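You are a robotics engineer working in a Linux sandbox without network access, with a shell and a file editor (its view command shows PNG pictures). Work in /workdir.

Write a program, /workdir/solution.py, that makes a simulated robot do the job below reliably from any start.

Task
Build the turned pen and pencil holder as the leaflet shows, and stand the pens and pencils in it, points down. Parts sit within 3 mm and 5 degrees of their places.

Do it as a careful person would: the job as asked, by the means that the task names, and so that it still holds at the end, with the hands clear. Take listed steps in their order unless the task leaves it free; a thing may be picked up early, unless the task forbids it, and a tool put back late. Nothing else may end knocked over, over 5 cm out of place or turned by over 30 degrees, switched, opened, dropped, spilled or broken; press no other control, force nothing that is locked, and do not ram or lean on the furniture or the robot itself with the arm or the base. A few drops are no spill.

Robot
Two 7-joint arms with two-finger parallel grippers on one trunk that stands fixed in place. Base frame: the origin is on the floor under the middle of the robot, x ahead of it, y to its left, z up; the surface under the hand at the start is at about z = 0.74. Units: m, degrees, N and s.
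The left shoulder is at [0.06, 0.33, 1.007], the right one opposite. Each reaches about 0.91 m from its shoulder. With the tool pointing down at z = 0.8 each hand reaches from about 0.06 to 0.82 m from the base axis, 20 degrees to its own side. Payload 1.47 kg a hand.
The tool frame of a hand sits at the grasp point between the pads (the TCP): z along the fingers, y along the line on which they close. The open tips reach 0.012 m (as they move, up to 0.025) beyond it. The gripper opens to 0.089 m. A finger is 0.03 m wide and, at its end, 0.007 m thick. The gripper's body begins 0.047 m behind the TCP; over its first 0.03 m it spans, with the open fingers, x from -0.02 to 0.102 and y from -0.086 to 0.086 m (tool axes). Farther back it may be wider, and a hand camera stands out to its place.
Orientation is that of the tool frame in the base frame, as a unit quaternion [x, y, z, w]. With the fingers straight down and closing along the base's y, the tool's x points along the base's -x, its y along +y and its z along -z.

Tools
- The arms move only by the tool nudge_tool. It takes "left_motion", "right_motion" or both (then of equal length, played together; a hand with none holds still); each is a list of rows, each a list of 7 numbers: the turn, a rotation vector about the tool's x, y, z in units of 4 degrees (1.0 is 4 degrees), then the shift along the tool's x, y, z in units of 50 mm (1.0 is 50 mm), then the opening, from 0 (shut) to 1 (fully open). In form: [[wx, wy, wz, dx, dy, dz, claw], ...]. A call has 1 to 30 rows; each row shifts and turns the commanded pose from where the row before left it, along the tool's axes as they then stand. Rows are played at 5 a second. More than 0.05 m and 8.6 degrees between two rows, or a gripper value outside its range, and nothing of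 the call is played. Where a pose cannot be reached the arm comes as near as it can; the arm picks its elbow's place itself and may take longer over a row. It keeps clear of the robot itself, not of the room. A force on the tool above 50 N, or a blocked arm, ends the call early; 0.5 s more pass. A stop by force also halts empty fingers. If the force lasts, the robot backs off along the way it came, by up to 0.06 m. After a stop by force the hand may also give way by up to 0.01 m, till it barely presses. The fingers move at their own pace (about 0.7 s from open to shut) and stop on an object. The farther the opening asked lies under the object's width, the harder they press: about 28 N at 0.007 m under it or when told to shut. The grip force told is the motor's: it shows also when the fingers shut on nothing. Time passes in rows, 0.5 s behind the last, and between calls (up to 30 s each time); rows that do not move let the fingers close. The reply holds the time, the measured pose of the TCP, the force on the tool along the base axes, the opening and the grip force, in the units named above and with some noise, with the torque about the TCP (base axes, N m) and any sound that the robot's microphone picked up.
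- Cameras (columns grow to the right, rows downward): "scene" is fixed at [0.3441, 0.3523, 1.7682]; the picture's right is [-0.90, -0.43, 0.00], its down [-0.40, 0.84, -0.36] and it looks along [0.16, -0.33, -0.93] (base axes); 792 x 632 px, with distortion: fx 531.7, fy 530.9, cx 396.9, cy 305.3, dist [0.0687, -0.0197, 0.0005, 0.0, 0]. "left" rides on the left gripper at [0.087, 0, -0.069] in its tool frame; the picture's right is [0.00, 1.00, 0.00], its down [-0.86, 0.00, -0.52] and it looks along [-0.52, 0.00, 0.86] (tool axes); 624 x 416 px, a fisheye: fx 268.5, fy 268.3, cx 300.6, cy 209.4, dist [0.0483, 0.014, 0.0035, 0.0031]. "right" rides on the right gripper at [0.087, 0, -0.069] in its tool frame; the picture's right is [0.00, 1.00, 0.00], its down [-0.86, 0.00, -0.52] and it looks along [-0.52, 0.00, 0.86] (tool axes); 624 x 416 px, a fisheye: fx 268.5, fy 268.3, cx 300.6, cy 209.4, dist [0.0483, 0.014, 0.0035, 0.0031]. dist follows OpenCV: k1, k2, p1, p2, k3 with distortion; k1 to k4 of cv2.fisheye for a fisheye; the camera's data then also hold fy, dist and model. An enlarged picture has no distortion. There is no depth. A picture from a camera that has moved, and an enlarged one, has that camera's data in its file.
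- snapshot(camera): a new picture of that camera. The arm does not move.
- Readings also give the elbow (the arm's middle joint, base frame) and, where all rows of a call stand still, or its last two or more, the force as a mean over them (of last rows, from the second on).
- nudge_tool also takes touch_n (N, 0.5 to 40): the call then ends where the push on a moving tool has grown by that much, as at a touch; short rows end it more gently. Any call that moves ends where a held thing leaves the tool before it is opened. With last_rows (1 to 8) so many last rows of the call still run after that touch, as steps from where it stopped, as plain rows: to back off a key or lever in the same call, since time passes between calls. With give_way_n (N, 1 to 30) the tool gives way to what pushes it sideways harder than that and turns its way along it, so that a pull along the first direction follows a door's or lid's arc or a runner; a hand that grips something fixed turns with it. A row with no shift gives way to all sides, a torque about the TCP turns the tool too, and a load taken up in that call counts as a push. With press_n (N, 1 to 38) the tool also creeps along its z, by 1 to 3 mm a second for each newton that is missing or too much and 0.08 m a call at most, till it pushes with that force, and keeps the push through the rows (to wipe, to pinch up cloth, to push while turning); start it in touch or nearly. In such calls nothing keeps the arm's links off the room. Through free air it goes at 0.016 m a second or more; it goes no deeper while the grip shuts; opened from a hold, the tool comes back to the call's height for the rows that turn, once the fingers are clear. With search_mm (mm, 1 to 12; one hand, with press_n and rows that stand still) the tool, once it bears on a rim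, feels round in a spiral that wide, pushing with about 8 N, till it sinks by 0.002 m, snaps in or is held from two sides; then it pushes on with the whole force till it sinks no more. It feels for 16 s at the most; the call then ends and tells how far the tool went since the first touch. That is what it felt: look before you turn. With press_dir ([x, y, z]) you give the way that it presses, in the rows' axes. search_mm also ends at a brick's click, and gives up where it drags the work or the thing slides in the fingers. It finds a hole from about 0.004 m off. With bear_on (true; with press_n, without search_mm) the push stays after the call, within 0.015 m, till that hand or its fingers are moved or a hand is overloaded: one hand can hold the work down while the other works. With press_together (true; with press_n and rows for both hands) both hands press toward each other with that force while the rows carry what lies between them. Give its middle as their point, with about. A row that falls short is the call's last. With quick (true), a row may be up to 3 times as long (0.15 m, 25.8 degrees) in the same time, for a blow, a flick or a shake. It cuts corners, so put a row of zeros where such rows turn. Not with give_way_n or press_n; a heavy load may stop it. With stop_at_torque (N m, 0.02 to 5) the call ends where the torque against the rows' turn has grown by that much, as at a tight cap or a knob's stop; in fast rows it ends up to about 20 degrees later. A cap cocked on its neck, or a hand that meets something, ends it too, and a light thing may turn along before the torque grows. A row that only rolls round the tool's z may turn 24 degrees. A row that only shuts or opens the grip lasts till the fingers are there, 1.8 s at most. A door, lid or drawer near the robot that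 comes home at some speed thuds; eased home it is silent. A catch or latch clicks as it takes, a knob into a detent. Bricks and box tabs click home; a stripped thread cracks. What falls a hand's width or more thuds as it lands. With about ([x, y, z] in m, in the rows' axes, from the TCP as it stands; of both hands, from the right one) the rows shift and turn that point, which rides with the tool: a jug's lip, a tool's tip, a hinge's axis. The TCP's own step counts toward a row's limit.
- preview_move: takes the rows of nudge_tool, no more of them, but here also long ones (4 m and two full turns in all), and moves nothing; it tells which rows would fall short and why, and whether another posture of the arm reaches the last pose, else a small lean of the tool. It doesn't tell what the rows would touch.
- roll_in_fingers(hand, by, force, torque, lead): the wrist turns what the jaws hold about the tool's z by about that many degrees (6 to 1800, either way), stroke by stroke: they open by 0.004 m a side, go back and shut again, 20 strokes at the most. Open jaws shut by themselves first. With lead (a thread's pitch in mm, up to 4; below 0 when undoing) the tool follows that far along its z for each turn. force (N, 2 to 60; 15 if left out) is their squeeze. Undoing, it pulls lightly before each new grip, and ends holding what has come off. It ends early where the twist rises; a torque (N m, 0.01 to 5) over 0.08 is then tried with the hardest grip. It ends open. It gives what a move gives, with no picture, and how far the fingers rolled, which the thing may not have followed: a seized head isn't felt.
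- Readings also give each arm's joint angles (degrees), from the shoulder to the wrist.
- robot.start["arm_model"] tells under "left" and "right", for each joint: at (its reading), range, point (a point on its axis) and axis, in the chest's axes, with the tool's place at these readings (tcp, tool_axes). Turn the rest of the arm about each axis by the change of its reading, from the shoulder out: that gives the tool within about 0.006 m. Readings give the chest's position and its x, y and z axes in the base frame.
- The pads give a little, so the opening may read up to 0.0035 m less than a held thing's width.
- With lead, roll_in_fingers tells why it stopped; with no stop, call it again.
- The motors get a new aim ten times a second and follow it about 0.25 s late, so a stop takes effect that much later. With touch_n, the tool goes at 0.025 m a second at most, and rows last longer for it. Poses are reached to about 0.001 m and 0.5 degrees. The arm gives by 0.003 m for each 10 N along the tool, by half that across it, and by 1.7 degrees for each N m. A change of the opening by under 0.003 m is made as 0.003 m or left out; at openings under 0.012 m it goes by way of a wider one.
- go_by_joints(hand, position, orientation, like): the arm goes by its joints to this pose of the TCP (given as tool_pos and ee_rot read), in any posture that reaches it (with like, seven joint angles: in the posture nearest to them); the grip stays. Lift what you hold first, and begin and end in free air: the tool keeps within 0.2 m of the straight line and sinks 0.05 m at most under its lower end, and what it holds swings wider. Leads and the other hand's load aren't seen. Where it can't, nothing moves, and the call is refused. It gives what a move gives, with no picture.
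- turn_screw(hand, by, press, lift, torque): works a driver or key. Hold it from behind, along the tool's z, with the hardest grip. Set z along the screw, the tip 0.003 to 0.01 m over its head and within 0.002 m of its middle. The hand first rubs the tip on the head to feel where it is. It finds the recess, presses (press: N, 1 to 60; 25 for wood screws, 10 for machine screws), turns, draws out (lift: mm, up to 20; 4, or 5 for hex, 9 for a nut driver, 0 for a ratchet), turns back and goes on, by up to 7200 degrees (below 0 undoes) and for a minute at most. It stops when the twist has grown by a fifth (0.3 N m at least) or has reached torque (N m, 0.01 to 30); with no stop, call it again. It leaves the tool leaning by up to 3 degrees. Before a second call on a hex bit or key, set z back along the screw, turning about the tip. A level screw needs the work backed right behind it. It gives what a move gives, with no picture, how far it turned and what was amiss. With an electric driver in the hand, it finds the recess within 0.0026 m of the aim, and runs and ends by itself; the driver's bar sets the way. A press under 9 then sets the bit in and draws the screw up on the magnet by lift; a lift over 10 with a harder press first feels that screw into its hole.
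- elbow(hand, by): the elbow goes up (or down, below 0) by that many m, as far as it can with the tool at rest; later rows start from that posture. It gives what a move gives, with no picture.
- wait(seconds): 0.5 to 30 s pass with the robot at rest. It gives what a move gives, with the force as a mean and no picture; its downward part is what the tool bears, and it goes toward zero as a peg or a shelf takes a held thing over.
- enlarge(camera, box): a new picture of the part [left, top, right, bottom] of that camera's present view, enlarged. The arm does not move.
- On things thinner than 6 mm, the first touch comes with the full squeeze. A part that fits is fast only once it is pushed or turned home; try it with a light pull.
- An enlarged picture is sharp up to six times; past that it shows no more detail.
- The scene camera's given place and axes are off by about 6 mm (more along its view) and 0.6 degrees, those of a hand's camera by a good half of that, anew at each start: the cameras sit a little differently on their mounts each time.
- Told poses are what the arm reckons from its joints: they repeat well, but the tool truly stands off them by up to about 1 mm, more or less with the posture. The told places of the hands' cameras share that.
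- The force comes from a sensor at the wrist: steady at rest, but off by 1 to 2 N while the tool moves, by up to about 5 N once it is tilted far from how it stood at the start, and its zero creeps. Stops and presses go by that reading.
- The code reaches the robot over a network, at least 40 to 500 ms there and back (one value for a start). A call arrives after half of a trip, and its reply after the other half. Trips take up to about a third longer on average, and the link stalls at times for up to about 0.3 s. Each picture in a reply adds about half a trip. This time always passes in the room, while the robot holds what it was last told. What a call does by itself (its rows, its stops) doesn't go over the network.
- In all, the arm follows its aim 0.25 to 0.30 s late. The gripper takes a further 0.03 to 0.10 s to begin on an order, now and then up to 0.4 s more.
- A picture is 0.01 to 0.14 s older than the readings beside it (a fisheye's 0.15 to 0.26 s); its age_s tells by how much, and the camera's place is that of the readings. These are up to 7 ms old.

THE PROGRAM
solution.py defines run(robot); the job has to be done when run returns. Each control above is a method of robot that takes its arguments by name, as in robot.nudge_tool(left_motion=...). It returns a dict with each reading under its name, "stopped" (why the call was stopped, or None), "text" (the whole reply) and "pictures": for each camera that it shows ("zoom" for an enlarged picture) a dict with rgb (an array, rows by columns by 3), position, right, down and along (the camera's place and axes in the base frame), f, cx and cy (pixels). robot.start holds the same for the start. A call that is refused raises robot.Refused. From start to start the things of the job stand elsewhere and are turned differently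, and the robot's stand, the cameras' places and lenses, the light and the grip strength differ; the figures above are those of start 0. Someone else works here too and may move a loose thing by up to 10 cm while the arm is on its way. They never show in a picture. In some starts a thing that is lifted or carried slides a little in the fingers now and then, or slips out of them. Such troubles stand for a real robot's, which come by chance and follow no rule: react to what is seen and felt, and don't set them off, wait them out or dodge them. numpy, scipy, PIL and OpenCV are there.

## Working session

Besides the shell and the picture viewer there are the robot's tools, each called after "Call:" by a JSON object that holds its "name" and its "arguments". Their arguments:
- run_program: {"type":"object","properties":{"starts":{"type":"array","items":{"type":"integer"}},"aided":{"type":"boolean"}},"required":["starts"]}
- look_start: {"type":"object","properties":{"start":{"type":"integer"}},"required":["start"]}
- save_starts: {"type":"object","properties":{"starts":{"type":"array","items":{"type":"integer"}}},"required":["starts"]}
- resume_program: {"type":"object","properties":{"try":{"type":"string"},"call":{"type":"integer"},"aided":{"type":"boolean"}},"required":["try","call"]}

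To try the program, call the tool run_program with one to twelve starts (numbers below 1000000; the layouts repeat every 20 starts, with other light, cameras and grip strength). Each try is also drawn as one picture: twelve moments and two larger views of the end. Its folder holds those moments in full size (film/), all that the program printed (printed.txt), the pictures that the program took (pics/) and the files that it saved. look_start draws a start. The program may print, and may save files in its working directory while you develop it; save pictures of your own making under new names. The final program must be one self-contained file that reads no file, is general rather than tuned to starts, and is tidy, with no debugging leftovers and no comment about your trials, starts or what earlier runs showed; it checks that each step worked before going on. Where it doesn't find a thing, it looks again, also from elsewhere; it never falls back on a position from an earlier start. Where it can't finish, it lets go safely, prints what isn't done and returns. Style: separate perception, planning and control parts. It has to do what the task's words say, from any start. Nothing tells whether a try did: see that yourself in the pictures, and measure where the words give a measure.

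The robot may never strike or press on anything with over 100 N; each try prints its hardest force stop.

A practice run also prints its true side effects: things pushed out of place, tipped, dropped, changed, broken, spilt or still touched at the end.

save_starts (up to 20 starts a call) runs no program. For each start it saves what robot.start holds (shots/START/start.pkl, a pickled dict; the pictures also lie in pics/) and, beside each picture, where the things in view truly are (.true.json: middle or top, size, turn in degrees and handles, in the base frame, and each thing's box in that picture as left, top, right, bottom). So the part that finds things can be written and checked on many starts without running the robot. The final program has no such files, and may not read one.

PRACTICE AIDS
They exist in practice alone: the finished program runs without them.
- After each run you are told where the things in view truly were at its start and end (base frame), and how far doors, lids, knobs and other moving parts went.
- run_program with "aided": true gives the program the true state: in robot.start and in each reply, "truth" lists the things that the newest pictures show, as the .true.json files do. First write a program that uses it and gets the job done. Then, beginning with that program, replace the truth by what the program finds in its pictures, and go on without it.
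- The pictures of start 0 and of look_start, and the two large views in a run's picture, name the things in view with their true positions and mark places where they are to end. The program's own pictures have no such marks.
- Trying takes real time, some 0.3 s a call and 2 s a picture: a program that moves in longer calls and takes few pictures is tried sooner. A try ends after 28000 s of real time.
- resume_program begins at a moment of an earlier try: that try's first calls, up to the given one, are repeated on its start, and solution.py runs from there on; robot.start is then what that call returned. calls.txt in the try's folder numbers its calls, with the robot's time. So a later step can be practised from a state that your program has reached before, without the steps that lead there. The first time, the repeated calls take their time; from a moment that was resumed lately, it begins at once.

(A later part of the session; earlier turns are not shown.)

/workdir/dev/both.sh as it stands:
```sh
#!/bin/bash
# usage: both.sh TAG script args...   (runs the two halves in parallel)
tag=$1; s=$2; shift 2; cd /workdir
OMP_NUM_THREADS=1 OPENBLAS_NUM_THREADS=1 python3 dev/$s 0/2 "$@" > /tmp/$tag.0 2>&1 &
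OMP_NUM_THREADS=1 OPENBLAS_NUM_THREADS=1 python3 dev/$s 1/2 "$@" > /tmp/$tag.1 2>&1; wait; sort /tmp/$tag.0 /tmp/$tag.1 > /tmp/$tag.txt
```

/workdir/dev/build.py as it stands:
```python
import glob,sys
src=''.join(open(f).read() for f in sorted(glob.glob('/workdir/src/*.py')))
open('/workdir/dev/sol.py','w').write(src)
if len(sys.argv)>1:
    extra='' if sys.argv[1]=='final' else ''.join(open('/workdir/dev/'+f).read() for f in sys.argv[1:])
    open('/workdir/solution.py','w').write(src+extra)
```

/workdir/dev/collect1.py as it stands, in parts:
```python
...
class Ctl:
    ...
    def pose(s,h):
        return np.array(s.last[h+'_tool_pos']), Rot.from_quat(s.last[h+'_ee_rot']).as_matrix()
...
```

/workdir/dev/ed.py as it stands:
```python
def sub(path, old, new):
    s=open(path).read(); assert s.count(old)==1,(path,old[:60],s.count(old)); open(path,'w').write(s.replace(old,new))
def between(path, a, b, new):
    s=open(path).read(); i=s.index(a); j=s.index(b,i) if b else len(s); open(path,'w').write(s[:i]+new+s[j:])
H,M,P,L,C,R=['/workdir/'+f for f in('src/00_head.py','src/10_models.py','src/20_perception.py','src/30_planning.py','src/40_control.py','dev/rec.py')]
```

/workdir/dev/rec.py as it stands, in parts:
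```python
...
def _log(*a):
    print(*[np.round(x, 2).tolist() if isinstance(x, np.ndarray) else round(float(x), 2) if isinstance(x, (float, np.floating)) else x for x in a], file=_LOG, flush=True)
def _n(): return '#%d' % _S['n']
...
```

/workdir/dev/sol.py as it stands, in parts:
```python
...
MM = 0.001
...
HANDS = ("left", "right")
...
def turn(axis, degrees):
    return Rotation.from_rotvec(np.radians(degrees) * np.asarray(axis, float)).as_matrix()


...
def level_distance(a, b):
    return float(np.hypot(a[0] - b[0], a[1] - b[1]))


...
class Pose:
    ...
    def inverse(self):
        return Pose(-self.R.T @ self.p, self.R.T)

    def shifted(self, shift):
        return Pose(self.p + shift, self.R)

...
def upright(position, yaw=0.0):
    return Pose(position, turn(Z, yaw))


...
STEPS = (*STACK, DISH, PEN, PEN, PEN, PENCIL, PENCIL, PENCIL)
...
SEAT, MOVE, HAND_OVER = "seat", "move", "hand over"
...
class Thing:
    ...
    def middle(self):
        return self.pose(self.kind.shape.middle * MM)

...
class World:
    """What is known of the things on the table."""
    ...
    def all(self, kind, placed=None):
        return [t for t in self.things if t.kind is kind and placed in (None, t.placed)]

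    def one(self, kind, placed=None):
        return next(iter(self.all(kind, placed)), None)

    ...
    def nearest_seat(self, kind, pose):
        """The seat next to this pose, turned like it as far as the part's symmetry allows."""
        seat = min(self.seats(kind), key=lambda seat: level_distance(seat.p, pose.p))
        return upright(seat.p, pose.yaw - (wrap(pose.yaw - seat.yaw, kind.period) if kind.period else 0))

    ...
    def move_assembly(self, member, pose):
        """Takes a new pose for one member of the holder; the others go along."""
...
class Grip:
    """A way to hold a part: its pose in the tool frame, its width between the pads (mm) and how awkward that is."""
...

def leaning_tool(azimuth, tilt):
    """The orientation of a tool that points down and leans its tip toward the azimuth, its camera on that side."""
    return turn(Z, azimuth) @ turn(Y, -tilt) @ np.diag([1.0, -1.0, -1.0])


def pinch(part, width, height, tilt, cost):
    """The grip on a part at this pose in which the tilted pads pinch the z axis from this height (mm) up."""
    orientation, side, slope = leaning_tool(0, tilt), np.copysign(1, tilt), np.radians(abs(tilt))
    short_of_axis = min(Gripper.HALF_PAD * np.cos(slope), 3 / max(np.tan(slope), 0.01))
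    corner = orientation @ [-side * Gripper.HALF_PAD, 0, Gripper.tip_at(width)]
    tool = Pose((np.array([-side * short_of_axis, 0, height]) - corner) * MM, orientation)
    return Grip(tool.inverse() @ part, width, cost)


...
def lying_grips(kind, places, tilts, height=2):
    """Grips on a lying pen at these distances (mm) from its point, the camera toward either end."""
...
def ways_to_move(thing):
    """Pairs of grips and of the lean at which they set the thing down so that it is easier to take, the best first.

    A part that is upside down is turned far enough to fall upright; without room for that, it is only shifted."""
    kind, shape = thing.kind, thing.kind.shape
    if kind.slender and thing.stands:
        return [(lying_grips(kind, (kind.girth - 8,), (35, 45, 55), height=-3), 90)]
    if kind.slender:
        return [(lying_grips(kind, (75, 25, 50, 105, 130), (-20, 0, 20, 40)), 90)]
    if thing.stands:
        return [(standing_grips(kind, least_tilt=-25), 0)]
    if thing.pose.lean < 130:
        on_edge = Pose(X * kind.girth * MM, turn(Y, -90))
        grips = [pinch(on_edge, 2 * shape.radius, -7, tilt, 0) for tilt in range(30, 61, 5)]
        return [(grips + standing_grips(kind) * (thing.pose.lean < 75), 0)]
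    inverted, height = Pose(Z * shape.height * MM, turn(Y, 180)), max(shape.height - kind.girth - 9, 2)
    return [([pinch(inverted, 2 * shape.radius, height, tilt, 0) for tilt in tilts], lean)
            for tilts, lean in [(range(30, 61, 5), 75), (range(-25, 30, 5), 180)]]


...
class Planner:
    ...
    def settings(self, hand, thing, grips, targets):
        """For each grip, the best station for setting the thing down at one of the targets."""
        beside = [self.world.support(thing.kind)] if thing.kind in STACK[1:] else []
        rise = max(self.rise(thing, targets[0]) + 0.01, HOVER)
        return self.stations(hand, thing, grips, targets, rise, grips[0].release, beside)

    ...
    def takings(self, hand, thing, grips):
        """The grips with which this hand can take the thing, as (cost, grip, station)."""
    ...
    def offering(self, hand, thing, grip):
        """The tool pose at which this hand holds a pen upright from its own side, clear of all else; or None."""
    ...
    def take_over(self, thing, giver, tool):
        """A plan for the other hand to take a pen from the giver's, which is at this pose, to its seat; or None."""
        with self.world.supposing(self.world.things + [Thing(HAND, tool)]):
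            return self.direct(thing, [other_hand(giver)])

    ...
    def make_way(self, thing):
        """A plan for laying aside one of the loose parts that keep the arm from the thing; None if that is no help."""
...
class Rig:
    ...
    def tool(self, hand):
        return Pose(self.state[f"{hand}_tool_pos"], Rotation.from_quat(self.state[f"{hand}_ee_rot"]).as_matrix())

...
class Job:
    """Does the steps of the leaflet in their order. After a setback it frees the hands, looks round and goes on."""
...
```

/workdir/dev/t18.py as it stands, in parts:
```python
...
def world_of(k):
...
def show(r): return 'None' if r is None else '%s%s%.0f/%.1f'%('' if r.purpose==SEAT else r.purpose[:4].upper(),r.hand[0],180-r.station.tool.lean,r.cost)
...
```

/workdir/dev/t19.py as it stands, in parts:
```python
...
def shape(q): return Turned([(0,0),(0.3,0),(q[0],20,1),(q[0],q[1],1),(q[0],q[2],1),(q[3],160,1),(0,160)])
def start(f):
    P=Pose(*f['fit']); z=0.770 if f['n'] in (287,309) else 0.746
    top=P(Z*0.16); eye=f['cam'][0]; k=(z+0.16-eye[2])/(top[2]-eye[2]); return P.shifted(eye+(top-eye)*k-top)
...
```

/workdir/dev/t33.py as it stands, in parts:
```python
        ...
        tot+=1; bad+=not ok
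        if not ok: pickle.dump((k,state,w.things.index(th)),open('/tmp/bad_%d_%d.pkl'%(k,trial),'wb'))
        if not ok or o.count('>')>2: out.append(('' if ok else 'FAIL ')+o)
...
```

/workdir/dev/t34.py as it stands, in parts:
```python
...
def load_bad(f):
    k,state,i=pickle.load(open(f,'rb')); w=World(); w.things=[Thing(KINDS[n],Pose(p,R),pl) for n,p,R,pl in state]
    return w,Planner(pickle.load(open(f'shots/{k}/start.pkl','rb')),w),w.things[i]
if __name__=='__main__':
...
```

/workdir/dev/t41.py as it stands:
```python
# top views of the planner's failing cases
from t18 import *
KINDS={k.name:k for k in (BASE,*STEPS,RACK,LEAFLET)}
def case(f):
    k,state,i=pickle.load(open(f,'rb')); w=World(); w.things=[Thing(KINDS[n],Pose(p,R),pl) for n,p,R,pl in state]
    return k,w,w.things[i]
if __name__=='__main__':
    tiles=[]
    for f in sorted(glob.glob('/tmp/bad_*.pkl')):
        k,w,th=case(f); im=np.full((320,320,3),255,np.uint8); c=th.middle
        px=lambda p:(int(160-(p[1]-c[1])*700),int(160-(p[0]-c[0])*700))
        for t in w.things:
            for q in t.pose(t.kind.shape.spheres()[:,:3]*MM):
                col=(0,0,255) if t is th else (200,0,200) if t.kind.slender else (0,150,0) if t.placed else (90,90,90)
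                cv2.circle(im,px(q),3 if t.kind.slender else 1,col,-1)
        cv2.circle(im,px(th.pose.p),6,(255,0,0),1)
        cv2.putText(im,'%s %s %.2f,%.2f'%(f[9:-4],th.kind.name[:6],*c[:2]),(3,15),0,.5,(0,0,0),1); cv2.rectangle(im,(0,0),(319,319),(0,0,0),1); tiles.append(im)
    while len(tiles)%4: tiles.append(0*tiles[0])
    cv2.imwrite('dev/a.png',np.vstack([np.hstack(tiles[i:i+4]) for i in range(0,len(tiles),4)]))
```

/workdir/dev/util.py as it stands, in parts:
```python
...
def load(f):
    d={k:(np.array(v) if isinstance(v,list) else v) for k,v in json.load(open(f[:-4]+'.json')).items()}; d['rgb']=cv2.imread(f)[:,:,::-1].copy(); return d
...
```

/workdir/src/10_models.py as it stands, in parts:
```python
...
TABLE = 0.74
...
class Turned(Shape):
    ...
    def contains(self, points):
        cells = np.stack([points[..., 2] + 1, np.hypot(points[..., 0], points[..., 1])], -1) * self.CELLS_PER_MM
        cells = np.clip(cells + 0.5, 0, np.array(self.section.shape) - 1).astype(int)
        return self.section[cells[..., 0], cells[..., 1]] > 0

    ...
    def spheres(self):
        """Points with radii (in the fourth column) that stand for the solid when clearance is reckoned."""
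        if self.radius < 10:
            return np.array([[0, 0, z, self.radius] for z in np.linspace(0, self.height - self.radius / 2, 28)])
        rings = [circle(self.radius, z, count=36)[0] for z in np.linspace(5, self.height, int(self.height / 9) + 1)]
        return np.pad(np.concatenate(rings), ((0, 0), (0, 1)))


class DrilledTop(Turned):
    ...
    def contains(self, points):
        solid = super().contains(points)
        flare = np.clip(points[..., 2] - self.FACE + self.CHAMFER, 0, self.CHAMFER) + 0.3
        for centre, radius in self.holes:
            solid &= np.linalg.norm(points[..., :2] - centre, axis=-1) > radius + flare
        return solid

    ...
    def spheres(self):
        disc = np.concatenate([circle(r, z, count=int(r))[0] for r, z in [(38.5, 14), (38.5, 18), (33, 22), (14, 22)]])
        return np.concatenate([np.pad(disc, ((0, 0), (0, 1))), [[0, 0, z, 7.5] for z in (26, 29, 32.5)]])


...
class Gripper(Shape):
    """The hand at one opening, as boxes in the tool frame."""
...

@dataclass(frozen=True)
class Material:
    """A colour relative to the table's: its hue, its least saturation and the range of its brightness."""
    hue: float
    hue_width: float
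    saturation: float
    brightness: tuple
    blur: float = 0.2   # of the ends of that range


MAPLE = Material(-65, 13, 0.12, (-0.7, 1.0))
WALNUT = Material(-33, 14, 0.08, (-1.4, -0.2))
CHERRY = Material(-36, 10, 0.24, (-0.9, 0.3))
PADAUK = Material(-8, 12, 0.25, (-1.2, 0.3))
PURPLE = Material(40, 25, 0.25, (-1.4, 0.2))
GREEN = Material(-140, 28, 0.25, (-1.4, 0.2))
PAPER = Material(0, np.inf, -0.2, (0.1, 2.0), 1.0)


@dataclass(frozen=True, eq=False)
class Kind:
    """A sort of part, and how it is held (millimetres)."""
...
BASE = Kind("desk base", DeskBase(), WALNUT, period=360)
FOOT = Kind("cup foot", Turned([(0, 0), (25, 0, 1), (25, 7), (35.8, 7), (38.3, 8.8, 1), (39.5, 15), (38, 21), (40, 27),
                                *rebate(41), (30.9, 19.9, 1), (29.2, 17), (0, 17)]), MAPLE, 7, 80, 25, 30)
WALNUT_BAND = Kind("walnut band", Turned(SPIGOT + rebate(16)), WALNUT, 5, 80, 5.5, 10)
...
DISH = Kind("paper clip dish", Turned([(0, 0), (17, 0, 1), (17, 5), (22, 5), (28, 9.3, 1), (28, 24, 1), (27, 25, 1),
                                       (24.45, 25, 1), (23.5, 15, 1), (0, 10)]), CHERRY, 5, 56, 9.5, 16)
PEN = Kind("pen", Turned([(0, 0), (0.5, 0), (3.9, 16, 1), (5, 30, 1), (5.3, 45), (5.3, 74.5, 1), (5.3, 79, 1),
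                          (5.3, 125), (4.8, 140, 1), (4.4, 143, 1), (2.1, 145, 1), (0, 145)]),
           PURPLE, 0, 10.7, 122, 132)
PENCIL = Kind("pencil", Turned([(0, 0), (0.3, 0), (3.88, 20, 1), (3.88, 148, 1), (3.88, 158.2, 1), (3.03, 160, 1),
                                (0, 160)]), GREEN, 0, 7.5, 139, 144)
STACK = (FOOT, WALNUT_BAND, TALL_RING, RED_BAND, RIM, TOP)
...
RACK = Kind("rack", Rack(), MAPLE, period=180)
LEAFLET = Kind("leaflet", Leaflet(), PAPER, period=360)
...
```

View /workdir/dev/a.png

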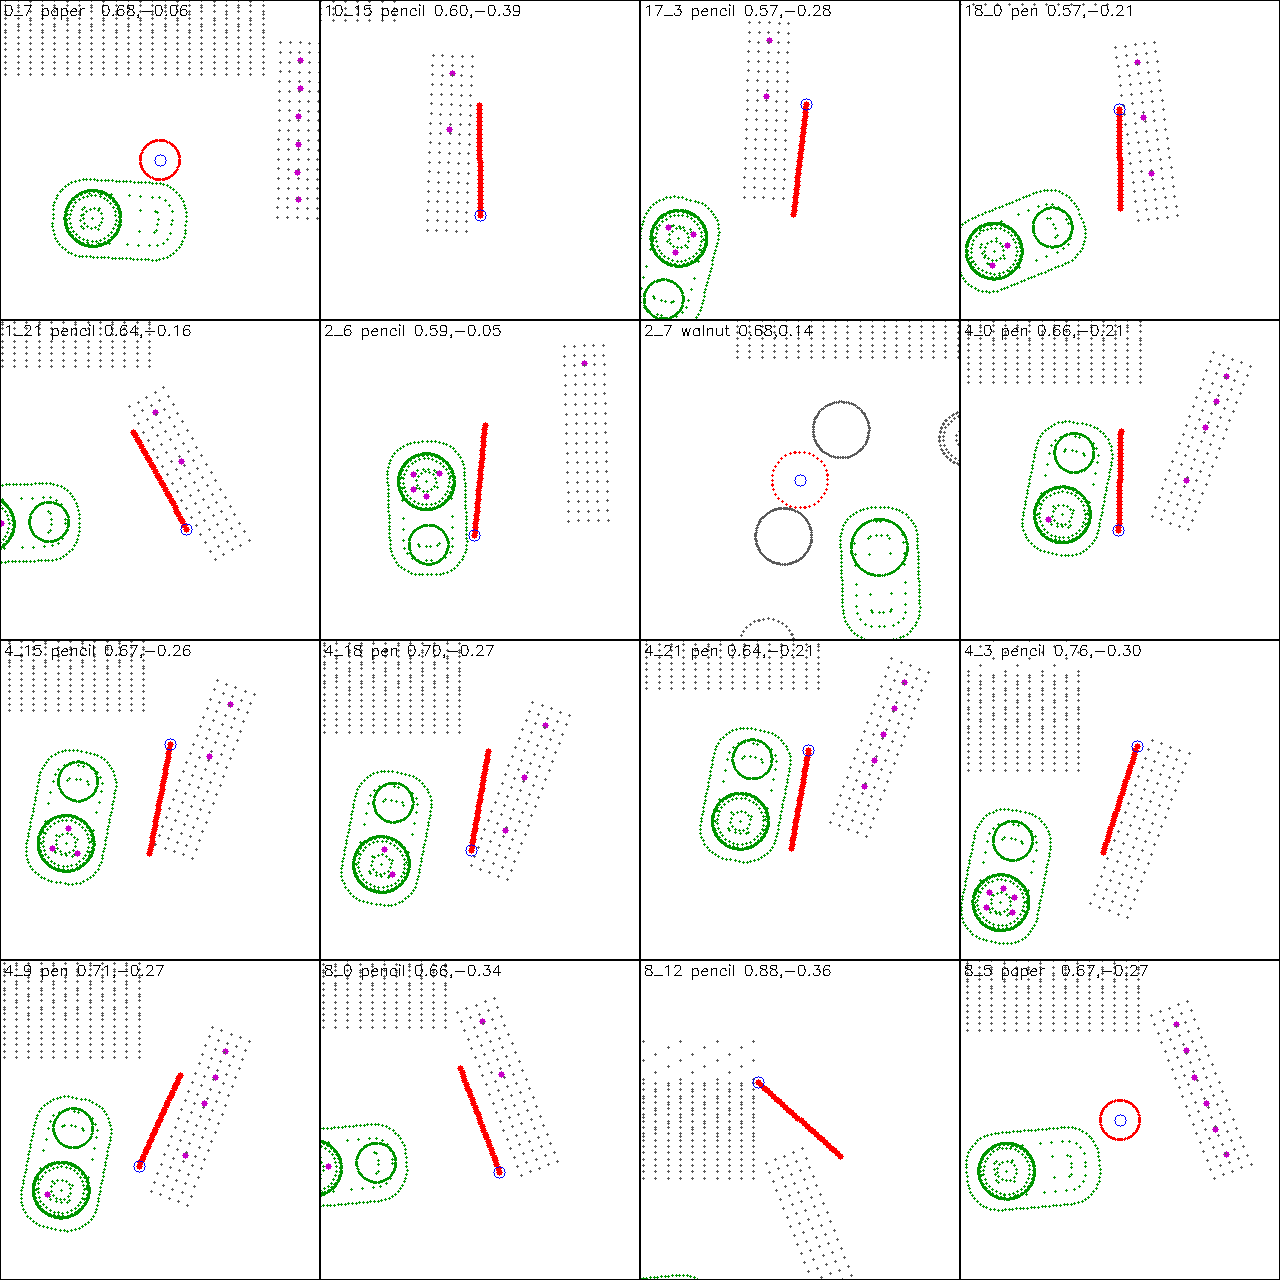

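```bash
cd /workdir; cat > dev/t42.py <<'E'
from t41 import *
import sol
part,parts=map(int,sys.argv[1].split('/'))
for i,f in enumerate(sorted(glob.glob('/tmp/bad_*.pkl'))):
    k,w,th=case(f)
    if i%parts!=part or not th.kind.slender: continue
    s=pickle.load(open(f'shots/{k}/start.pkl','rb')); P=Planner(s,w); o=[]
    H=th.kind.shape.height
    for bare in (0,1):
        if bare: w.things=[t for t in w.things if t.placed or t is th or t.kind not in STEPS]
        for extra in (12,7):
            Grip.opening=property(lambda g,e=extra:g.width+e)
            G=[(pl,ti,g) for pl in (15,25,50,75,105,130,H-8) for ti in (-35,-20,0,20,40,55) for g in lying_grips(th.kind,(pl,),(ti,))]
            T=[(c,h,[(pl,ti) for pl,ti,gg in G if gg is g][0]) for h in HANDS for c,g,st in P.takings(h,th,[g for _,_,g in G])]
            o.append('bare%d/%d:%d'%(bare,extra,len(T))+(str([t[2] for t in sorted(T,key=lambda t:t[0])[:3]]).replace(' ','') if T else ''))
    print(f[9:-4],*o,flush=True)
E
dev/both.sh t42 t42.py; cat /tmp/t42.txt
```

```text
10_15 bare0/12:0 bare0/7:0 bare1/12:0 bare1/7:0
17_3 bare0/12:0 bare0/7:12[(np.float64(152.0),0),(np.float64(152.0),20),(np.float64(152.0),20)] bare1/12:0 bare1/7:12[(np.float64(152.0),0),(np.float64(152.0),20),(np.float64(152.0),20)]
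18_0 bare0/12:0 bare0/7:0 bare1/12:0 bare1/7:0
1_21 bare0/12:0 bare0/7:0 bare1/12:0 bare1/7:0
2_6 bare0/12:2[(np.float64(152.0),0),(np.float64(152.0),0)] bare0/7:2[(np.float64(152.0),0),(np.float64(152.0),0)] bare1/12:2[(np.float64(152.0),0),(np.float64(152.0),0)] bare1/7:2[(np.float64(152.0),0),(np.float64(152.0),0)]
4_0 bare0/12:2[(15,55),(15,55)] bare0/7:4[(15,55),(15,55),(25,55)] bare1/12:2[(15,55),(15,55)] bare1/7:4[(15,55),(15,55),(25,55)]
4_15 bare0/12:2[(np.float64(152.0),55),(np.float64(152.0),55)] bare0/7:0 bare1/12:2[(np.float64(152.0),55),(np.float64(152.0),55)] bare1/7:0
4_18 bare0/12:0 bare0/7:0 bare1/12:0 bare1/7:4[(np.float64(137.0),0),(130,0),(130,0)]
4_21 bare0/12:0 bare0/7:2[(np.float64(137.0),55),(np.float64(137.0),55)] bare1/12:0 bare1/7:2[(np.float64(137.0),55),(np.float64(137.0),55)]
4_3 bare0/12:0 bare0/7:0 bare1/12:0 bare1/7:0
4_9 bare0/12:0 bare0/7:0 bare1/12:0 bare1/7:0
8_0 bare0/12:0 bare0/7:0 bare1/12:0 bare1/7:0
8_12 bare0/12:2[(np.float64(152.0),55),(130,55)] bare0/7:2[(np.float64(152.0),55),(130,55)] bare1/12:2[(np.float64(152.0),55),(130,55)] bare1/7:2[(np.float64(152.0),55),(130,55)]
```

```bash
cd /workdir/dev && python3 - <<'E'
from ed import *
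between(L,'''@dataclass
class Grip:''','''def leaning_tool(''','''@dataclass
class Grip:
    """A way to hold a part: its pose in the tool frame, its width between the pads and how awkward that is.

    The fingers come down play mm wider than the part."""
    pose: Pose
    width: float
    play: float
    cost: float

    @property
    def opening(self):
        return min(self.width + self.play, Gripper.FULL_OPENING)

    @property
    def release(self):
        """The opening at which the fingers let go."""
        return min(self.width + (6 if self.width < 12 else 10), Gripper.FULL_OPENING)


''')
sub(L,'''    return Grip(tool.inverse() @ part, width, cost)''','''    return Grip(tool.inverse() @ part, width, 12 if width < 12 else 18, cost)''')
sub(L,'''        return [(lying_grips(kind, (75, 25, 50, 105, 130), (-20, 0, 20, 40)), 90)]
''','''        grips = lying_grips(kind, (75, 25, 50, 105, 125, shape.height - 8), (-20, 0, 20, 40, 55))
        return [(grips, 90), ([replace(grip, play=7) for grip in grips], 90)]
''')
E
cd /workdir; python3 dev/build.py; cat > dev/t43.py <<'E'
from t18 import *
W=[world_of(k) for k in range(20)]
def gap(a,b):
    A=a.pose(a.kind.shape.spheres()[:,:3]*MM); B=b.pose(b.kind.shape.spheres()[:,:3]*MM)
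    return np.linalg.norm(A[:,None,:2]-B[:,:2],axis=2).min()/MM
if __name__=='__main__':
    for kind in (BASE,*STACK,DISH,RACK,LEAFLET):
        A=np.array([[*w.one(kind).pose.p[:2],w.one(kind).pose.yaw] for w in W if w.one(kind)])
        print(kind.name,len(A),A.min(0).round(2),np.median(A,0).round(2),A.max(0).round(2))
    G={}
    for w in W:
        T=[t for t in w.things if not t.kind.slender]
        for a,b in itertools.combinations(T,2):
            c=lambda t:t.kind.name if t.kind in(BASE,RACK,LEAFLET) else 'part'
            G.setdefault(tuple(sorted((c(a),c(b)))),[]).append(gap(a,b))
    for k,v in G.items(): print(k,np.sort(v)[:6].round(0))
E
python3 dev/t43.py
```

```text
desk base 20 [   0.42   -0.14 -178.  ] [  0.57   0.01 -76.5 ] [  0.66   0.15 176.  ]
cup foot 20 [   0.38   -0.1  -134.  ] [ 0.51  0.2  78.  ] [  0.8   0.4 178. ]
walnut band 20 [   0.55    0.15 -170.  ] [0.69 0.36 7.  ] [  0.78   0.55 139.  ]
tall maple ring 20 [   0.43   -0.08 -152.  ] [ 0.64  0.18 83.  ] [  0.77   0.38 179.  ]
red band 20 [   0.32   -0.02 -162.  ] [  0.46   0.32 -64.5 ] [  0.69   0.49 104.  ]
grooved cup rim 20 [   0.41   -0.14 -171.  ] [ 0.7   0.07 42.5 ] [  0.78   0.32 163.  ]
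drilled top 20 [   0.32   -0.31 -173.  ] [ 0.69 -0.14 17.5 ] [  0.82   0.02 168.  ]
paper clip dish 20 [   0.34   -0.43 -172.  ] [  0.63  -0.16 -12.  ] [  0.89   0.11 177.  ]
rack 20 [  0.55  -0.38 -25.4 ] [ 0.64 -0.22 -1.01] [ 0.72 -0.11 29.28]
leaflet 13 [ 0.8  -0.08  0.  ] [0.8  0.02 0.  ] [0.86 0.22 0.  ]
('desk base', 'part') [24. 31. 35. 35. 39. 41.]
('desk base', 'rack') [ 50.  65.  71.  77. 111. 128.]
('desk base', 'leaflet') [ 39.  56. 139. 140. 150. 167.]
('part', 'part') [36. 37. 38. 38. 44. 47.]
('part', 'rack') [29. 36. 36. 38. 39. 39.]
('leaflet', 'part') [26. 31. 31. 36. 37. 38.]
('leaflet', 'rack') [18. 24. 37. 62. 74. 77.]
```

```bash
cd /workdir; cat > dev/t44.py <<'E'
# planner on made-up layouts
from t43 import *
part,parts=map(int,sys.argv[1].split('/')); N=int(sys.argv[2]); first=int(sys.argv[3]) if len(sys.argv)>3 else 0
def inside(a,b): return level_distance(a.middle,b.middle)<.06 or (b.kind is LEAFLET and a.middle[0]>b.pose.p[0] and abs(a.middle[1]-b.pose.p[1])<.25) or b.kind.shape.contains(b.pose.inverse()(a.pose.p+Z*.005)[None]/MM).any()
def layout(rng):
    while True:
        w=World(); w.things.append(Thing(LEAFLET,upright([rng.choice([.8,.8,.85]),rng.uniform(-.1,.22),TABLE])))
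        for kind in (RACK,BASE,*STACK,DISH):
            for _ in range(200):
                p=W[rng.integers(20)].one(kind).pose.p+rng.normal(size=3)*(.03,.03,0)
                t=Thing(kind,upright([*p[:2],TABLE],rng.uniform(-30,30) if kind is RACK else rng.uniform(0,360)),kind is BASE)
                if all(gap(t,o)>(15 if o.kind is LEAFLET else 45 if kind is BASE else 25) and not inside(t,o) for o in w.things): break
            else: break
            w.things.append(t)
        else:
            r=w.one(RACK)
            for i,x in enumerate(RACK.shape.HOLES): w.things.append(Thing((PEN,PENCIL)[i%2],upright(r.pose(np.array([x,0,6])*MM))))
            return w
def shove(w,th,rng):
    old=th.pose
    for _ in range(100):
        th.pose=old.shifted(turn(Z,rng.uniform(0,360))@X*rng.uniform(.07,.1))
        if all(gap(th,o)>10 and not inside(th,o) for o in w.things if o is not th and not o.kind.slender): return
    th.pose=old
for seed in range(first+part,first+N,parts):
    rng=np.random.default_rng(seed); s=pickle.load(open(f'shots/{seed%20}/start.pkl','rb')); w=layout(rng); P=Planner(s,w); out=[]; t0=time.time(); moved=rng.integers(7); ok=True
    for n,kind in enumerate(STEPS):
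        loose=sorted(w.all(kind,False),key=lambda t:t.pose.p[0]); th=loose[0]
        if n==moved: shove(w,th,rng)
        state=[(t.kind.name,t.pose.p,t.pose.R,t.placed) for t in w.things]
        for _ in range(8):
            loose=sorted(w.all(kind,False),key=lambda t:(not t.stands,t.pose.p[0]))
            r=next(filter(None,map(P.plan,loose)),None) or P.make_way(loose[0]); th=r.thing if r else loose[0]
            if r is None or r.purpose!=SEAT or r.cost>6: out.append('%s%s@%.2f,%.2f:'%(th.kind.name[:4],'*'*int(n==moved),*th.middle[:2])+show(r))
            if r is None: break
            if r.purpose==HAND_OVER:
                tool=P.offering(r.hand,th,r.grip); th.pose=tool@r.grip.pose; r=P.take_over(th,r.hand,tool)
            th.pose=P.settings(r.hand,th,[r.grip],r.targets)[0].tool@r.grip.pose
            if r.purpose==SEAT and th.kind is kind: th.pose,th.placed=w.nearest_seat(kind,th.pose),True; break
        if not th.placed:
            ok=False; pickle.dump((seed%20,state,w.things.index(loose[0])),open('/tmp/bad_%d_%d.pkl'%(seed,n),'wb')); break
    print(seed,'ok' if ok else 'FAIL',*out,flush=True)
E
mkdir -p /tmp/old; mv /tmp/bad_*.pkl /tmp/old; (dev/both.sh t44 t44.py 120 &) ; sleep 560; cat /tmp/t44.[01] | cut -c1-200
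```

```text
0 ok
2 ok
4 ok
6 ok
8 ok
10 ok
12 ok
14 ok
16 ok
18 ok
20 ok red *@0.31,0.41:l30/8.4
22 ok
24 ok
26 ok
28 ok dril*@0.38,-0.35:r30/6.1
30 ok
32 ok
34 ok
36 ok
38 ok
40 ok red *@0.33,0.42:l30/7.8
42 ok
44 ok
46 ok
48 ok
50 ok
52 ok
54 ok pen@0.81,-0.28:MOVEr55/8.8 pen@0.49,-0.01:HANDr0/0.3 penc@0.77,-0.28:MOVEr55/8.3 penc@0.85,-0.28:MOVEr55/9.5 penc@0.40,0.14:HANDr0/0.6 penc@0.49,-0.01:HANDr0/0.3
56 ok
58 ok
1 ok
3 ok
5 ok
7 ok
9 ok
11 ok
13 ok
15 ok
17 ok
19 ok
21 ok
23 ok
25 ok
27 ok
29 ok red @0.31,0.36:r20/6.7
31 ok
33 ok
35 ok
37 ok
39 ok
41 ok
43 ok tall@0.37,0.40:l25/6.3
45 ok
47 ok
49 ok
51 ok
53 ok
55 ok pape@0.77,-0.29:MOVEr15/0.2
57 ok
59 ok
61 ok
```

```bash
cd /workdir; cat dev/drop.py; cat dev/droppen.py; cat > dev/fake.py <<'E'

# ---- fault injection: the holder is believed to be elsewhere (as if it had been moved) -------------------------------
_fi = Job.fit_in
def _ffi(self, hand):
    kind = self.loads[hand].thing.kind; done = _S.setdefault('faked', [])
    if kind in (FOOT, WALNUT_BAND) and kind not in done:
        done.append(kind); base = self.world.one(BASE); rng = np.random.default_rng(int(base.pose.p[0] * 1e5))
        d = turn(Z, rng.uniform(0, 360)) @ X * (0.08 if kind is FOOT else 0.03)
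        _log(_n(), 'FAKE', d / MM); self.world.move_assembly(base, upright(base.pose.p + d, base.pose.yaw + 15))
    return _fi(self, hand)
Job.fit_in = _ffi
E
sleep 420; cat /tmp/t44.[01] | grep -v 'ok$' | sort -n | cut -c1-200; cat /tmp/t44.[01] | wc -l
```

```text
# ---- development: let go of some loads on the way, to practise recovery ----------------------------------------------
_DROP = dict(kinds={k: 1 for k in STEPS}, rng=None, job=None)
_ji = Job.__init__
def _dji(self, robot): _ji(self, robot); _DROP['job'] = self; _DROP['rng'] = np.random.default_rng(int(abs(self.rig.mounts['left'].p[0] + robot.start['pictures']['scene']['position'][0]) * 1e6))
Job.__init__ = _dji
_dsw = Rig.swing
def _dswing(self, hand, legs):
    load = _DROP['job'].loads.get(hand)
    if load and _DROP['kinds'].get(load.thing.kind, 0) > 0 and _DROP['rng'].random() < 0.7:
        _DROP['kinds'][load.thing.kind] -= 1
        pts = [self.tool(hand)] + [l[0] for l in legs]; d = np.r_[0, np.cumsum([np.linalg.norm(a.p - b.p) for a, b in zip(pts, pts[1:])])]
        at = _DROP['rng'].uniform(0.05, 1) * d[-1]; k = int(np.searchsorted(d, at)) - 1
        _dsw(self, hand, legs[:k]) if k else None
        asked = self.asked_opening[hand]; a = self.aims[hand]; b = a.toward(pts[k + 1], (at - d[k]) / (d[k + 1] - d[k]))
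        n = int(max(np.linalg.norm(b.p - a.p) / 0.025, a.angle_to(b) / 6)) + 1; path = [a.toward(b, s) for s in np.linspace(0, 1, n + 1)]
        rows = [self.row(hand, u, v) for u, v in zip(path, path[1:])]; rows[-1][6] = min(1, (load.grip.width + 9) / 89)
        self.call('nudge_tool', **{hand + '_motion': rows + [[0] * 6 + [rows[-1][6]]] * 6}); self.aims[hand] = self.tool(hand)
        _log(_n(), 'DROPPED', load.thing.kind.name, np.round((self.tool(hand) @ load.grip.pose).p, 3).tolist())
        self.set_opening(hand, asked); return False
    return _dsw(self, hand, legs)
Rig.swing = _dswing

# ---- development: let go of some loads on the way, to practise recovery ----------------------------------------------
_DROP = dict(kinds={PEN: 3, PENCIL: 3}, rng=None, job=None)
_ji = Job.__init__
def _dji(self, robot): _ji(self, robot); _DROP['job'] = self; _DROP['rng'] = np.random.default_rng(int(abs(self.rig.mounts['left'].p[0] + robot.start['pictures']['scene']['position'][0]) * 1e6))
Job.__init__ = _dji
_dsw = Rig.swing
def _dswing(self, hand, legs):
    load = _DROP['job'].loads.get(hand)
    if load and load.origin.lean < 8 and load.origin.p[2] < 0.76 and _DROP['kinds'].get(load.thing.kind, 0) > 0 and _DROP['rng'].random() < 0.9:
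        _DROP['kinds'][load.thing.kind] -= 1
        pts = [self.tool(hand)] + [l[0] for l in legs]; d = np.r_[0, np.cumsum([np.linalg.norm(a.p - b.p) for a, b in zip(pts, pts[1:])])]
        at = _DROP['rng'].uniform(0.05, 1) * d[-1]; k = int(np.searchsorted(d, at)) - 1
        _dsw(self, hand, legs[:k]) if k else None
        asked = self.asked_opening[hand]; a = self.aims[hand]; b = a.toward(pts[k + 1], (at - d[k]) / (d[k + 1] - d[k]))
        n = int(max(np.linalg.norm(b.p - a.p) / 0.025, a.angle_to(b) / 6)) + 1; path = [a.toward(b, s) for s in np.linspace(0, 1, n + 1)]
        rows = [self.row(hand, u, v) for u, v in zip(path, path[1:])]; rows[-1][6] = min(1, (load.grip.width + 9) / 89)
        self.call('nudge_tool', **{hand + '_motion': rows + [[0] * 6 + [rows[-1][6]]] * 6}); self.aims[hand] = self.tool(hand)
        _log(_n(), 'DROPPED', load.thing.kind.name, np.round((self.tool(hand) @ load.grip.pose).p, 3).tolist())
        self.set_opening(hand, asked); return False
    return _dsw(self, hand, legs)
Rig.swing = _dswing
20 ok red *@0.31,0.41:l30/8.4
28 ok dril*@0.38,-0.35:r30/6.1
29 ok red @0.31,0.36:r20/6.7
40 ok red *@0.33,0.42:l30/7.8
43 ok tall@0.37,0.40:l25/6.3
54 ok pen@0.81,-0.28:MOVEr55/8.8 pen@0.49,-0.01:HANDr0/0.3 penc@0.77,-0.28:MOVEr55/8.3 penc@0.85,-0.28:MOVEr55/9.5 penc@0.40,0.14:HANDr0/0.6 penc@0.49,-0.01:HANDr0/0.3
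55 ok pape@0.77,-0.29:MOVEr15/0.2
63 ok penc@0.69,-0.24:MOVEr55/7.3 penc@0.47,0.02:HANDr0/0.4
69 ok red @0.36,0.35:r20/6.4
71 ok red @0.32,0.33:r5/7.5
77 ok tall@0.37,0.35:r20/6.2
78 ok pen@0.60,-0.42:MOVEr55/5.7 pen@0.68,-0.42:MOVEr55/7.2 pen@0.76,-0.41:MOVEr55/8.5 pen@0.45,0.14:HANDr0/0.6 pen@0.49,-0.01:HANDr0/0.3 pen@0.54,-0.15:HANDr0/0.4 penc@0.64,-0.42:MOVEr55/6.3 penc@0.7
79 ok pape*@0.32,0.17:MOVEr15/0.8
83 ok pape@0.78,-0.04:r45/6.9
90 ok pape@0.77,-0.42:r20/7.0
96 ok red @0.35,0.37:l25/7.0
104
```

```bash
cd /workdir; sleep 150; cat /tmp/t44.[01] | grep -c ok; grep FAIL /tmp/t44.[01]; python3 dev/build.py rec.py fake.py; pgrep -f t44
```

```text
118
8075
8077
```

Call:
{"name": "run_program", "arguments": {"starts": [91,95], "aided": true}}

```text
start 91: the program ran to its end; ended at 1130 s after 682 calls; force stops 0; side effects: none; picture: runs/027_start91/film.png
truly, at the start (base frame, m): desk base middle [0.534, 0.088, 0.75], turned 176.0 degrees; cup foot middle [0.522, 0.251, 0.76], turned 89.0 degrees; walnut band middle [0.572, 0.483, 0.748], turned -162.0 degrees; tall maple ring middle [0.697, 0.283, 0.757], turned 66.0 degrees; red band middle [0.323, 0.307, 0.748], turned -152.0 degrees; grooved cup rim middle [0.73, 0.094, 0.751], turned 111.0 degrees; drilled top middle [0.316, -0.073, 0.76], turned 56.0 degrees; paper clip dish middle [0.732, -0.038, 0.752], turned 44.0 degrees; turned pen middle [0.549, -0.197, 0.819], turned 86.0 degrees; green pencil middle [0.587, -0.199, 0.826], turned 86.0 degrees; turned pen middle [0.627, -0.202, 0.819], turned 86.0 degrees; green pencil middle [0.668, -0.204, 0.826], turned 86.0 degrees; turned pen middle [0.707, -0.208, 0.819], turned 86.0 degrees; green pencil middle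 [0.747, -0.211, 0.826], turned 86.0 degrees; steel collar middle [0.515, -0.455, 0.745], turned 90.0 degrees; padauk segment middle [0.5, -0.82, 0.751], turned -1.0 degrees
truly, at the end (base frame, m): desk base middle [0.534, 0.088, 0.75], turned 176.0 degrees; cup foot middle [0.572, 0.086, 0.773], turned 60.0 degrees; walnut band middle [0.572, 0.085, 0.797], turned -156.0 degrees; tall maple ring middle [0.572, 0.086, 0.817], turned 41.0 degrees; red band middle [0.572, 0.086, 0.838], turned 174.0 degrees; grooved cup rim middle [0.572, 0.086, 0.852], turned 107.0 degrees; drilled top middle [0.572, 0.086, 0.869], turned 56.0 degrees; paper clip dish middle [0.482, 0.093, 0.767], turned 60.0 degrees; turned pen middle [0.551, 0.088, 0.842], turned 109.0 degrees; green pencil middle [0.563, 0.105, 0.85], turned 124.0 degrees; turned pen middle [0.584, 0.104, 0.842], turned 116.0 degrees; green pencil middle [0.593, 0.085, 0.85], turned 124.0 degrees; turned pen middle [0.581, 0.067, 0.842], turned 106.0 degrees; green pencil middle [0.56, 0.068, 0.85], turned 114.0 degrees; steel collar middle [0.515, -0.455, 0.745], turned 90.0 degrees; star knob middle [0.515, -0.365, 0.752], turned 90.0 degrees
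Setback: the cup foot isn't where it was expected.
Setback: the desk base isn't where it was expected.
Setback: the cup foot isn't where it was expected.
The holder is built and the pens and pencils stand in it.

start 95: the program ran to its end; ended at 900 s after 649 calls; force stops 0; side effects: none; picture: runs/027_start95/film.png
truly, at the start (base frame, m): desk base middle [0.606, -0.019, 0.75], turned -87.0 degrees; cup foot middle [0.509, 0.151, 0.76], turned -81.0 degrees; walnut band middle [0.62, 0.426, 0.748], turned -33.0 degrees; tall maple ring middle [0.672, 0.195, 0.757], turned -10.0 degrees; red band middle [0.377, 0.273, 0.748], turned -75.0 degrees; grooved cup rim middle [0.43, -0.059, 0.751], turned 114.0 degrees; drilled top middle [0.731, -0.142, 0.76], turned 168.0 degrees; paper clip dish middle [0.737, -0.014, 0.752], turned -170.0 degrees; turned pen middle [0.526, -0.292, 0.819], turned 99.0 degrees; green pencil middle [0.564, -0.285, 0.826], turned 99.0 degrees; turned pen middle [0.604, -0.279, 0.819], turned 99.0 degrees; green pencil middle [0.644, -0.271, 0.826], turned 99.0 degrees; turned pen middle [0.683, -0.266, 0.819], turned 99.0 degrees; green pencil middle [0.722, -0.259, 0.826], turned 99.0 degrees; drying block middle [0.625, -0.275, 0.765], turned -81.0 degrees; star knob middle [0.515, -0.465, 0.752], turned 90.0 degrees
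truly, at the end (base frame, m): desk base middle [0.606, -0.019, 0.75], turned -87.0 degrees; cup foot middle [0.604, 0.019, 0.773], turned -88.0 degrees; walnut band middle [0.604, 0.02, 0.797], turned -10.0 degrees; tall maple ring middle [0.604, 0.019, 0.817], turned -28.0 degrees; red band middle [0.603, 0.02, 0.838], turned -102.0 degrees; grooved cup rim middle [0.603, 0.02, 0.852], turned 116.0 degrees; drilled top middle [0.603, 0.02, 0.869], turned 152.0 degrees; paper clip dish middle [0.608, -0.07, 0.767], turned -147.0 degrees; turned pen middle [0.603, -0.001, 0.842], turned 132.0 degrees; green pencil middle [0.602, 0.042, 0.85], turned 118.0 degrees; turned pen middle [0.62, 0.032, 0.842], turned 118.0 degrees; green pencil middle [0.621, 0.01, 0.85], turned 128.0 degrees; turned pen middle [0.584, 0.03, 0.842], turned 119.0 degrees; green pencil middle [0.585, 0.009, 0.85], turned 119.0 degrees; star knob middle [0.515, -0.465, 0.752], turned 90.0 degrees; steel collar middle [0.515, -0.555, 0.745], turned 90.0 degrees
Setback: the desk base isn't where it was expected.
Setback: the cup foot isn't where it was expected.
The holder is built and the pens and pencils stand in it.
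```

```bash
cd /workdir; grep -h END runs/027_*/trace.txt; for d in runs/027_*; do echo $d; grep -E "SETBACK|REFUSED|STOPPED|TEXT|NOT OK|FAKE|STOCK|PLAN" $d/trace.txt | cut -c1-160; done; cat /tmp/t44.txt | grep -c ok; grep FAIL /tmp/t44.txt
```

```text
END cup  0.7/23 waln 0.4/47 tall 0.7/67 red  0.7/88 groo 0.7/102 dril 0.7/119 y0 pape 1.4/17 t92/1 g100/1 t92/1 g100/1 t92/1 g100/1
END cup  0.1/23 waln 1.1/47 tall 0.1/67 red  1.5/88 groo 1.5/102 dril 1.5/119 y-1 pape 1.2/17 t92/1 g100/1 t92/1 g100/1 t92/1 g100/3
runs/027_start91
#34 STOCK 4 views, missing [] 17s
#34 PLAN cup foot seat [0.521, 0.251, 0.76] lean 0 cost 0.54 left tilt 10 az -10 t=40
#43 SETBACK the cup foot isn't where it was expected
#67 STOCK 4 views, missing [] 13s
#67 PLAN cup foot seat [0.597, 0.314, 0.759] lean 0 cost 0.11 left tilt 15 az 0 t=93
#81 FAKE [66.39, 44.63, 0.0]
#89 SETBACK the desk base isn't where it was expected
#125 STOCK 4 views, missing [] 15s
#125 PLAN cup foot seat [0.598, 0.314, 0.759] lean 0 cost 1.34 left tilt 20 az 30 t=188
#158 PLAN walnut band seat [0.571, 0.482, 0.747] lean 0 cost 0.4 left tilt 15 az 40 t=255
#168 FAKE [29.77, 3.67, 0.0]
#179 SETBACK the cup foot isn't where it was expected
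#227 STOCK 4 views, missing [] 39s
#227 PLAN walnut band seat [0.572, 0.482, 0.747] lean 0 cost 0.79 left tilt 20 az -20 t=337
#268 PLAN tall maple ring seat [0.697, 0.283, 0.756] lean 0 cost 0.01 left tilt 20 az 0 t=437
#298 PLAN red band seat [0.322, 0.306, 0.748] lean 0 cost 4.27 right tilt 20 az 70 t=484
#335 PLAN grooved cup rim seat [0.73, 0.093, 0.75] lean 0 cost 0.0 left tilt 20 az -20 t=547
#374 PLAN drilled top seat [0.316, -0.073, 0.76] lean 0 cost 0.64 left tilt 15 az -28 t=608
#413 PLAN paper clip dish seat [0.733, -0.038, 0.753] lean 0 cost 0.33 right tilt 20 az 20 t=669
#456 PLAN pen seat [0.549, -0.195, 0.818] lean 0 cost 0.01 right tilt 20 az 20 t=744
#496 PLAN pen seat [0.629, -0.201, 0.818] lean 0 cost 0.0 right tilt 20 az 10 t=813
#533 PLAN pen seat [0.709, -0.207, 0.818] lean 0 cost 0.33 right tilt 20 az 10 t=876
#570 PLAN pencil seat [0.589, -0.198, 0.826] lean 0 cost 1.14 right tilt 20 az 10 t=938
#606 PLAN pencil seat [0.669, -0.204, 0.826] lean 0 cost 1.35 right tilt 20 az 10 t=1000
#641 PLAN pencil seat [0.748, -0.21, 0.826] lean 0 cost 1.47 right tilt 20 az 10 t=1061
runs/027_start95
#34 STOCK 4 views, missing [] 16s
#34 PLAN cup foot seat [0.508, 0.151, 0.76] lean 0 cost 0.26 right tilt 20 az 50 t=32
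#48 FAKE [-79.76, 6.24, 0.0]
#58 SETBACK the desk base isn't where it was expected
#98 STOCK 4 views, missing [] 14s
#98 PLAN cup foot seat [0.508, 0.151, 0.76] lean 0 cost 0.45 left tilt 10 az -20 t=120
#130 PLAN walnut band seat [0.618, 0.426, 0.746] lean 0 cost 0.12 left tilt 15 az 10 t=174
#140 FAKE [6.5, 29.29, 0.0]
#151 SETBACK the cup foot isn't where it was expected
#199 STOCK 4 views, missing [] 35s
#199 PLAN walnut band seat [0.619, 0.426, 0.745] lean 0 cost 1.24 left tilt 25 az -30 t=242
#243 PLAN tall maple ring seat [0.671, 0.195, 0.755] lean 0 cost 0.01 left tilt 20 az -10 t=326
#273 PLAN red band seat [0.376, 0.271, 0.748] lean 0 cost 2.94 right tilt 20 az 60 t=366
#309 PLAN grooved cup rim seat [0.43, -0.058, 0.751] lean 0 cost 0.39 left tilt 15 az -30 t=416
#344 PLAN drilled top seat [0.731, -0.141, 0.759] lean 0 cost 0.28 right tilt 20 az 35 t=464
#387 PLAN paper clip dish seat [0.737, -0.013, 0.753] lean 0 cost 0.66 right tilt 15 az 30 t=525
#421 PLAN pen seat [0.527, -0.289, 0.818] lean 0 cost 0.23 right tilt 15 az 0 t=573
#461 PLAN pen seat [0.606, -0.277, 0.818] lean 0 cost 0.01 right tilt 20 az 10 t=630
#499 PLAN pen seat [0.685, -0.264, 0.818] lean 0 cost 0.22 right tilt 15 az 10 t=682
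#536 PLAN pencil seat [0.566, -0.283, 0.826] lean 0 cost 1.2 right tilt 20 az 10 t=735
#573 PLAN pencil seat [0.645, -0.27, 0.826] lean 0 cost 1.26 right tilt 20 az 10 t=791
#609 PLAN pencil seat [0.724, -0.257, 0.826] lean 0 cost 1.5 right tilt 20 az 10 t=842
120
```

```bash
cd /workdir; python3 dev/build.py rec.py drop.py; cp -r src dev/src_v6
```

```text
(no output)
```

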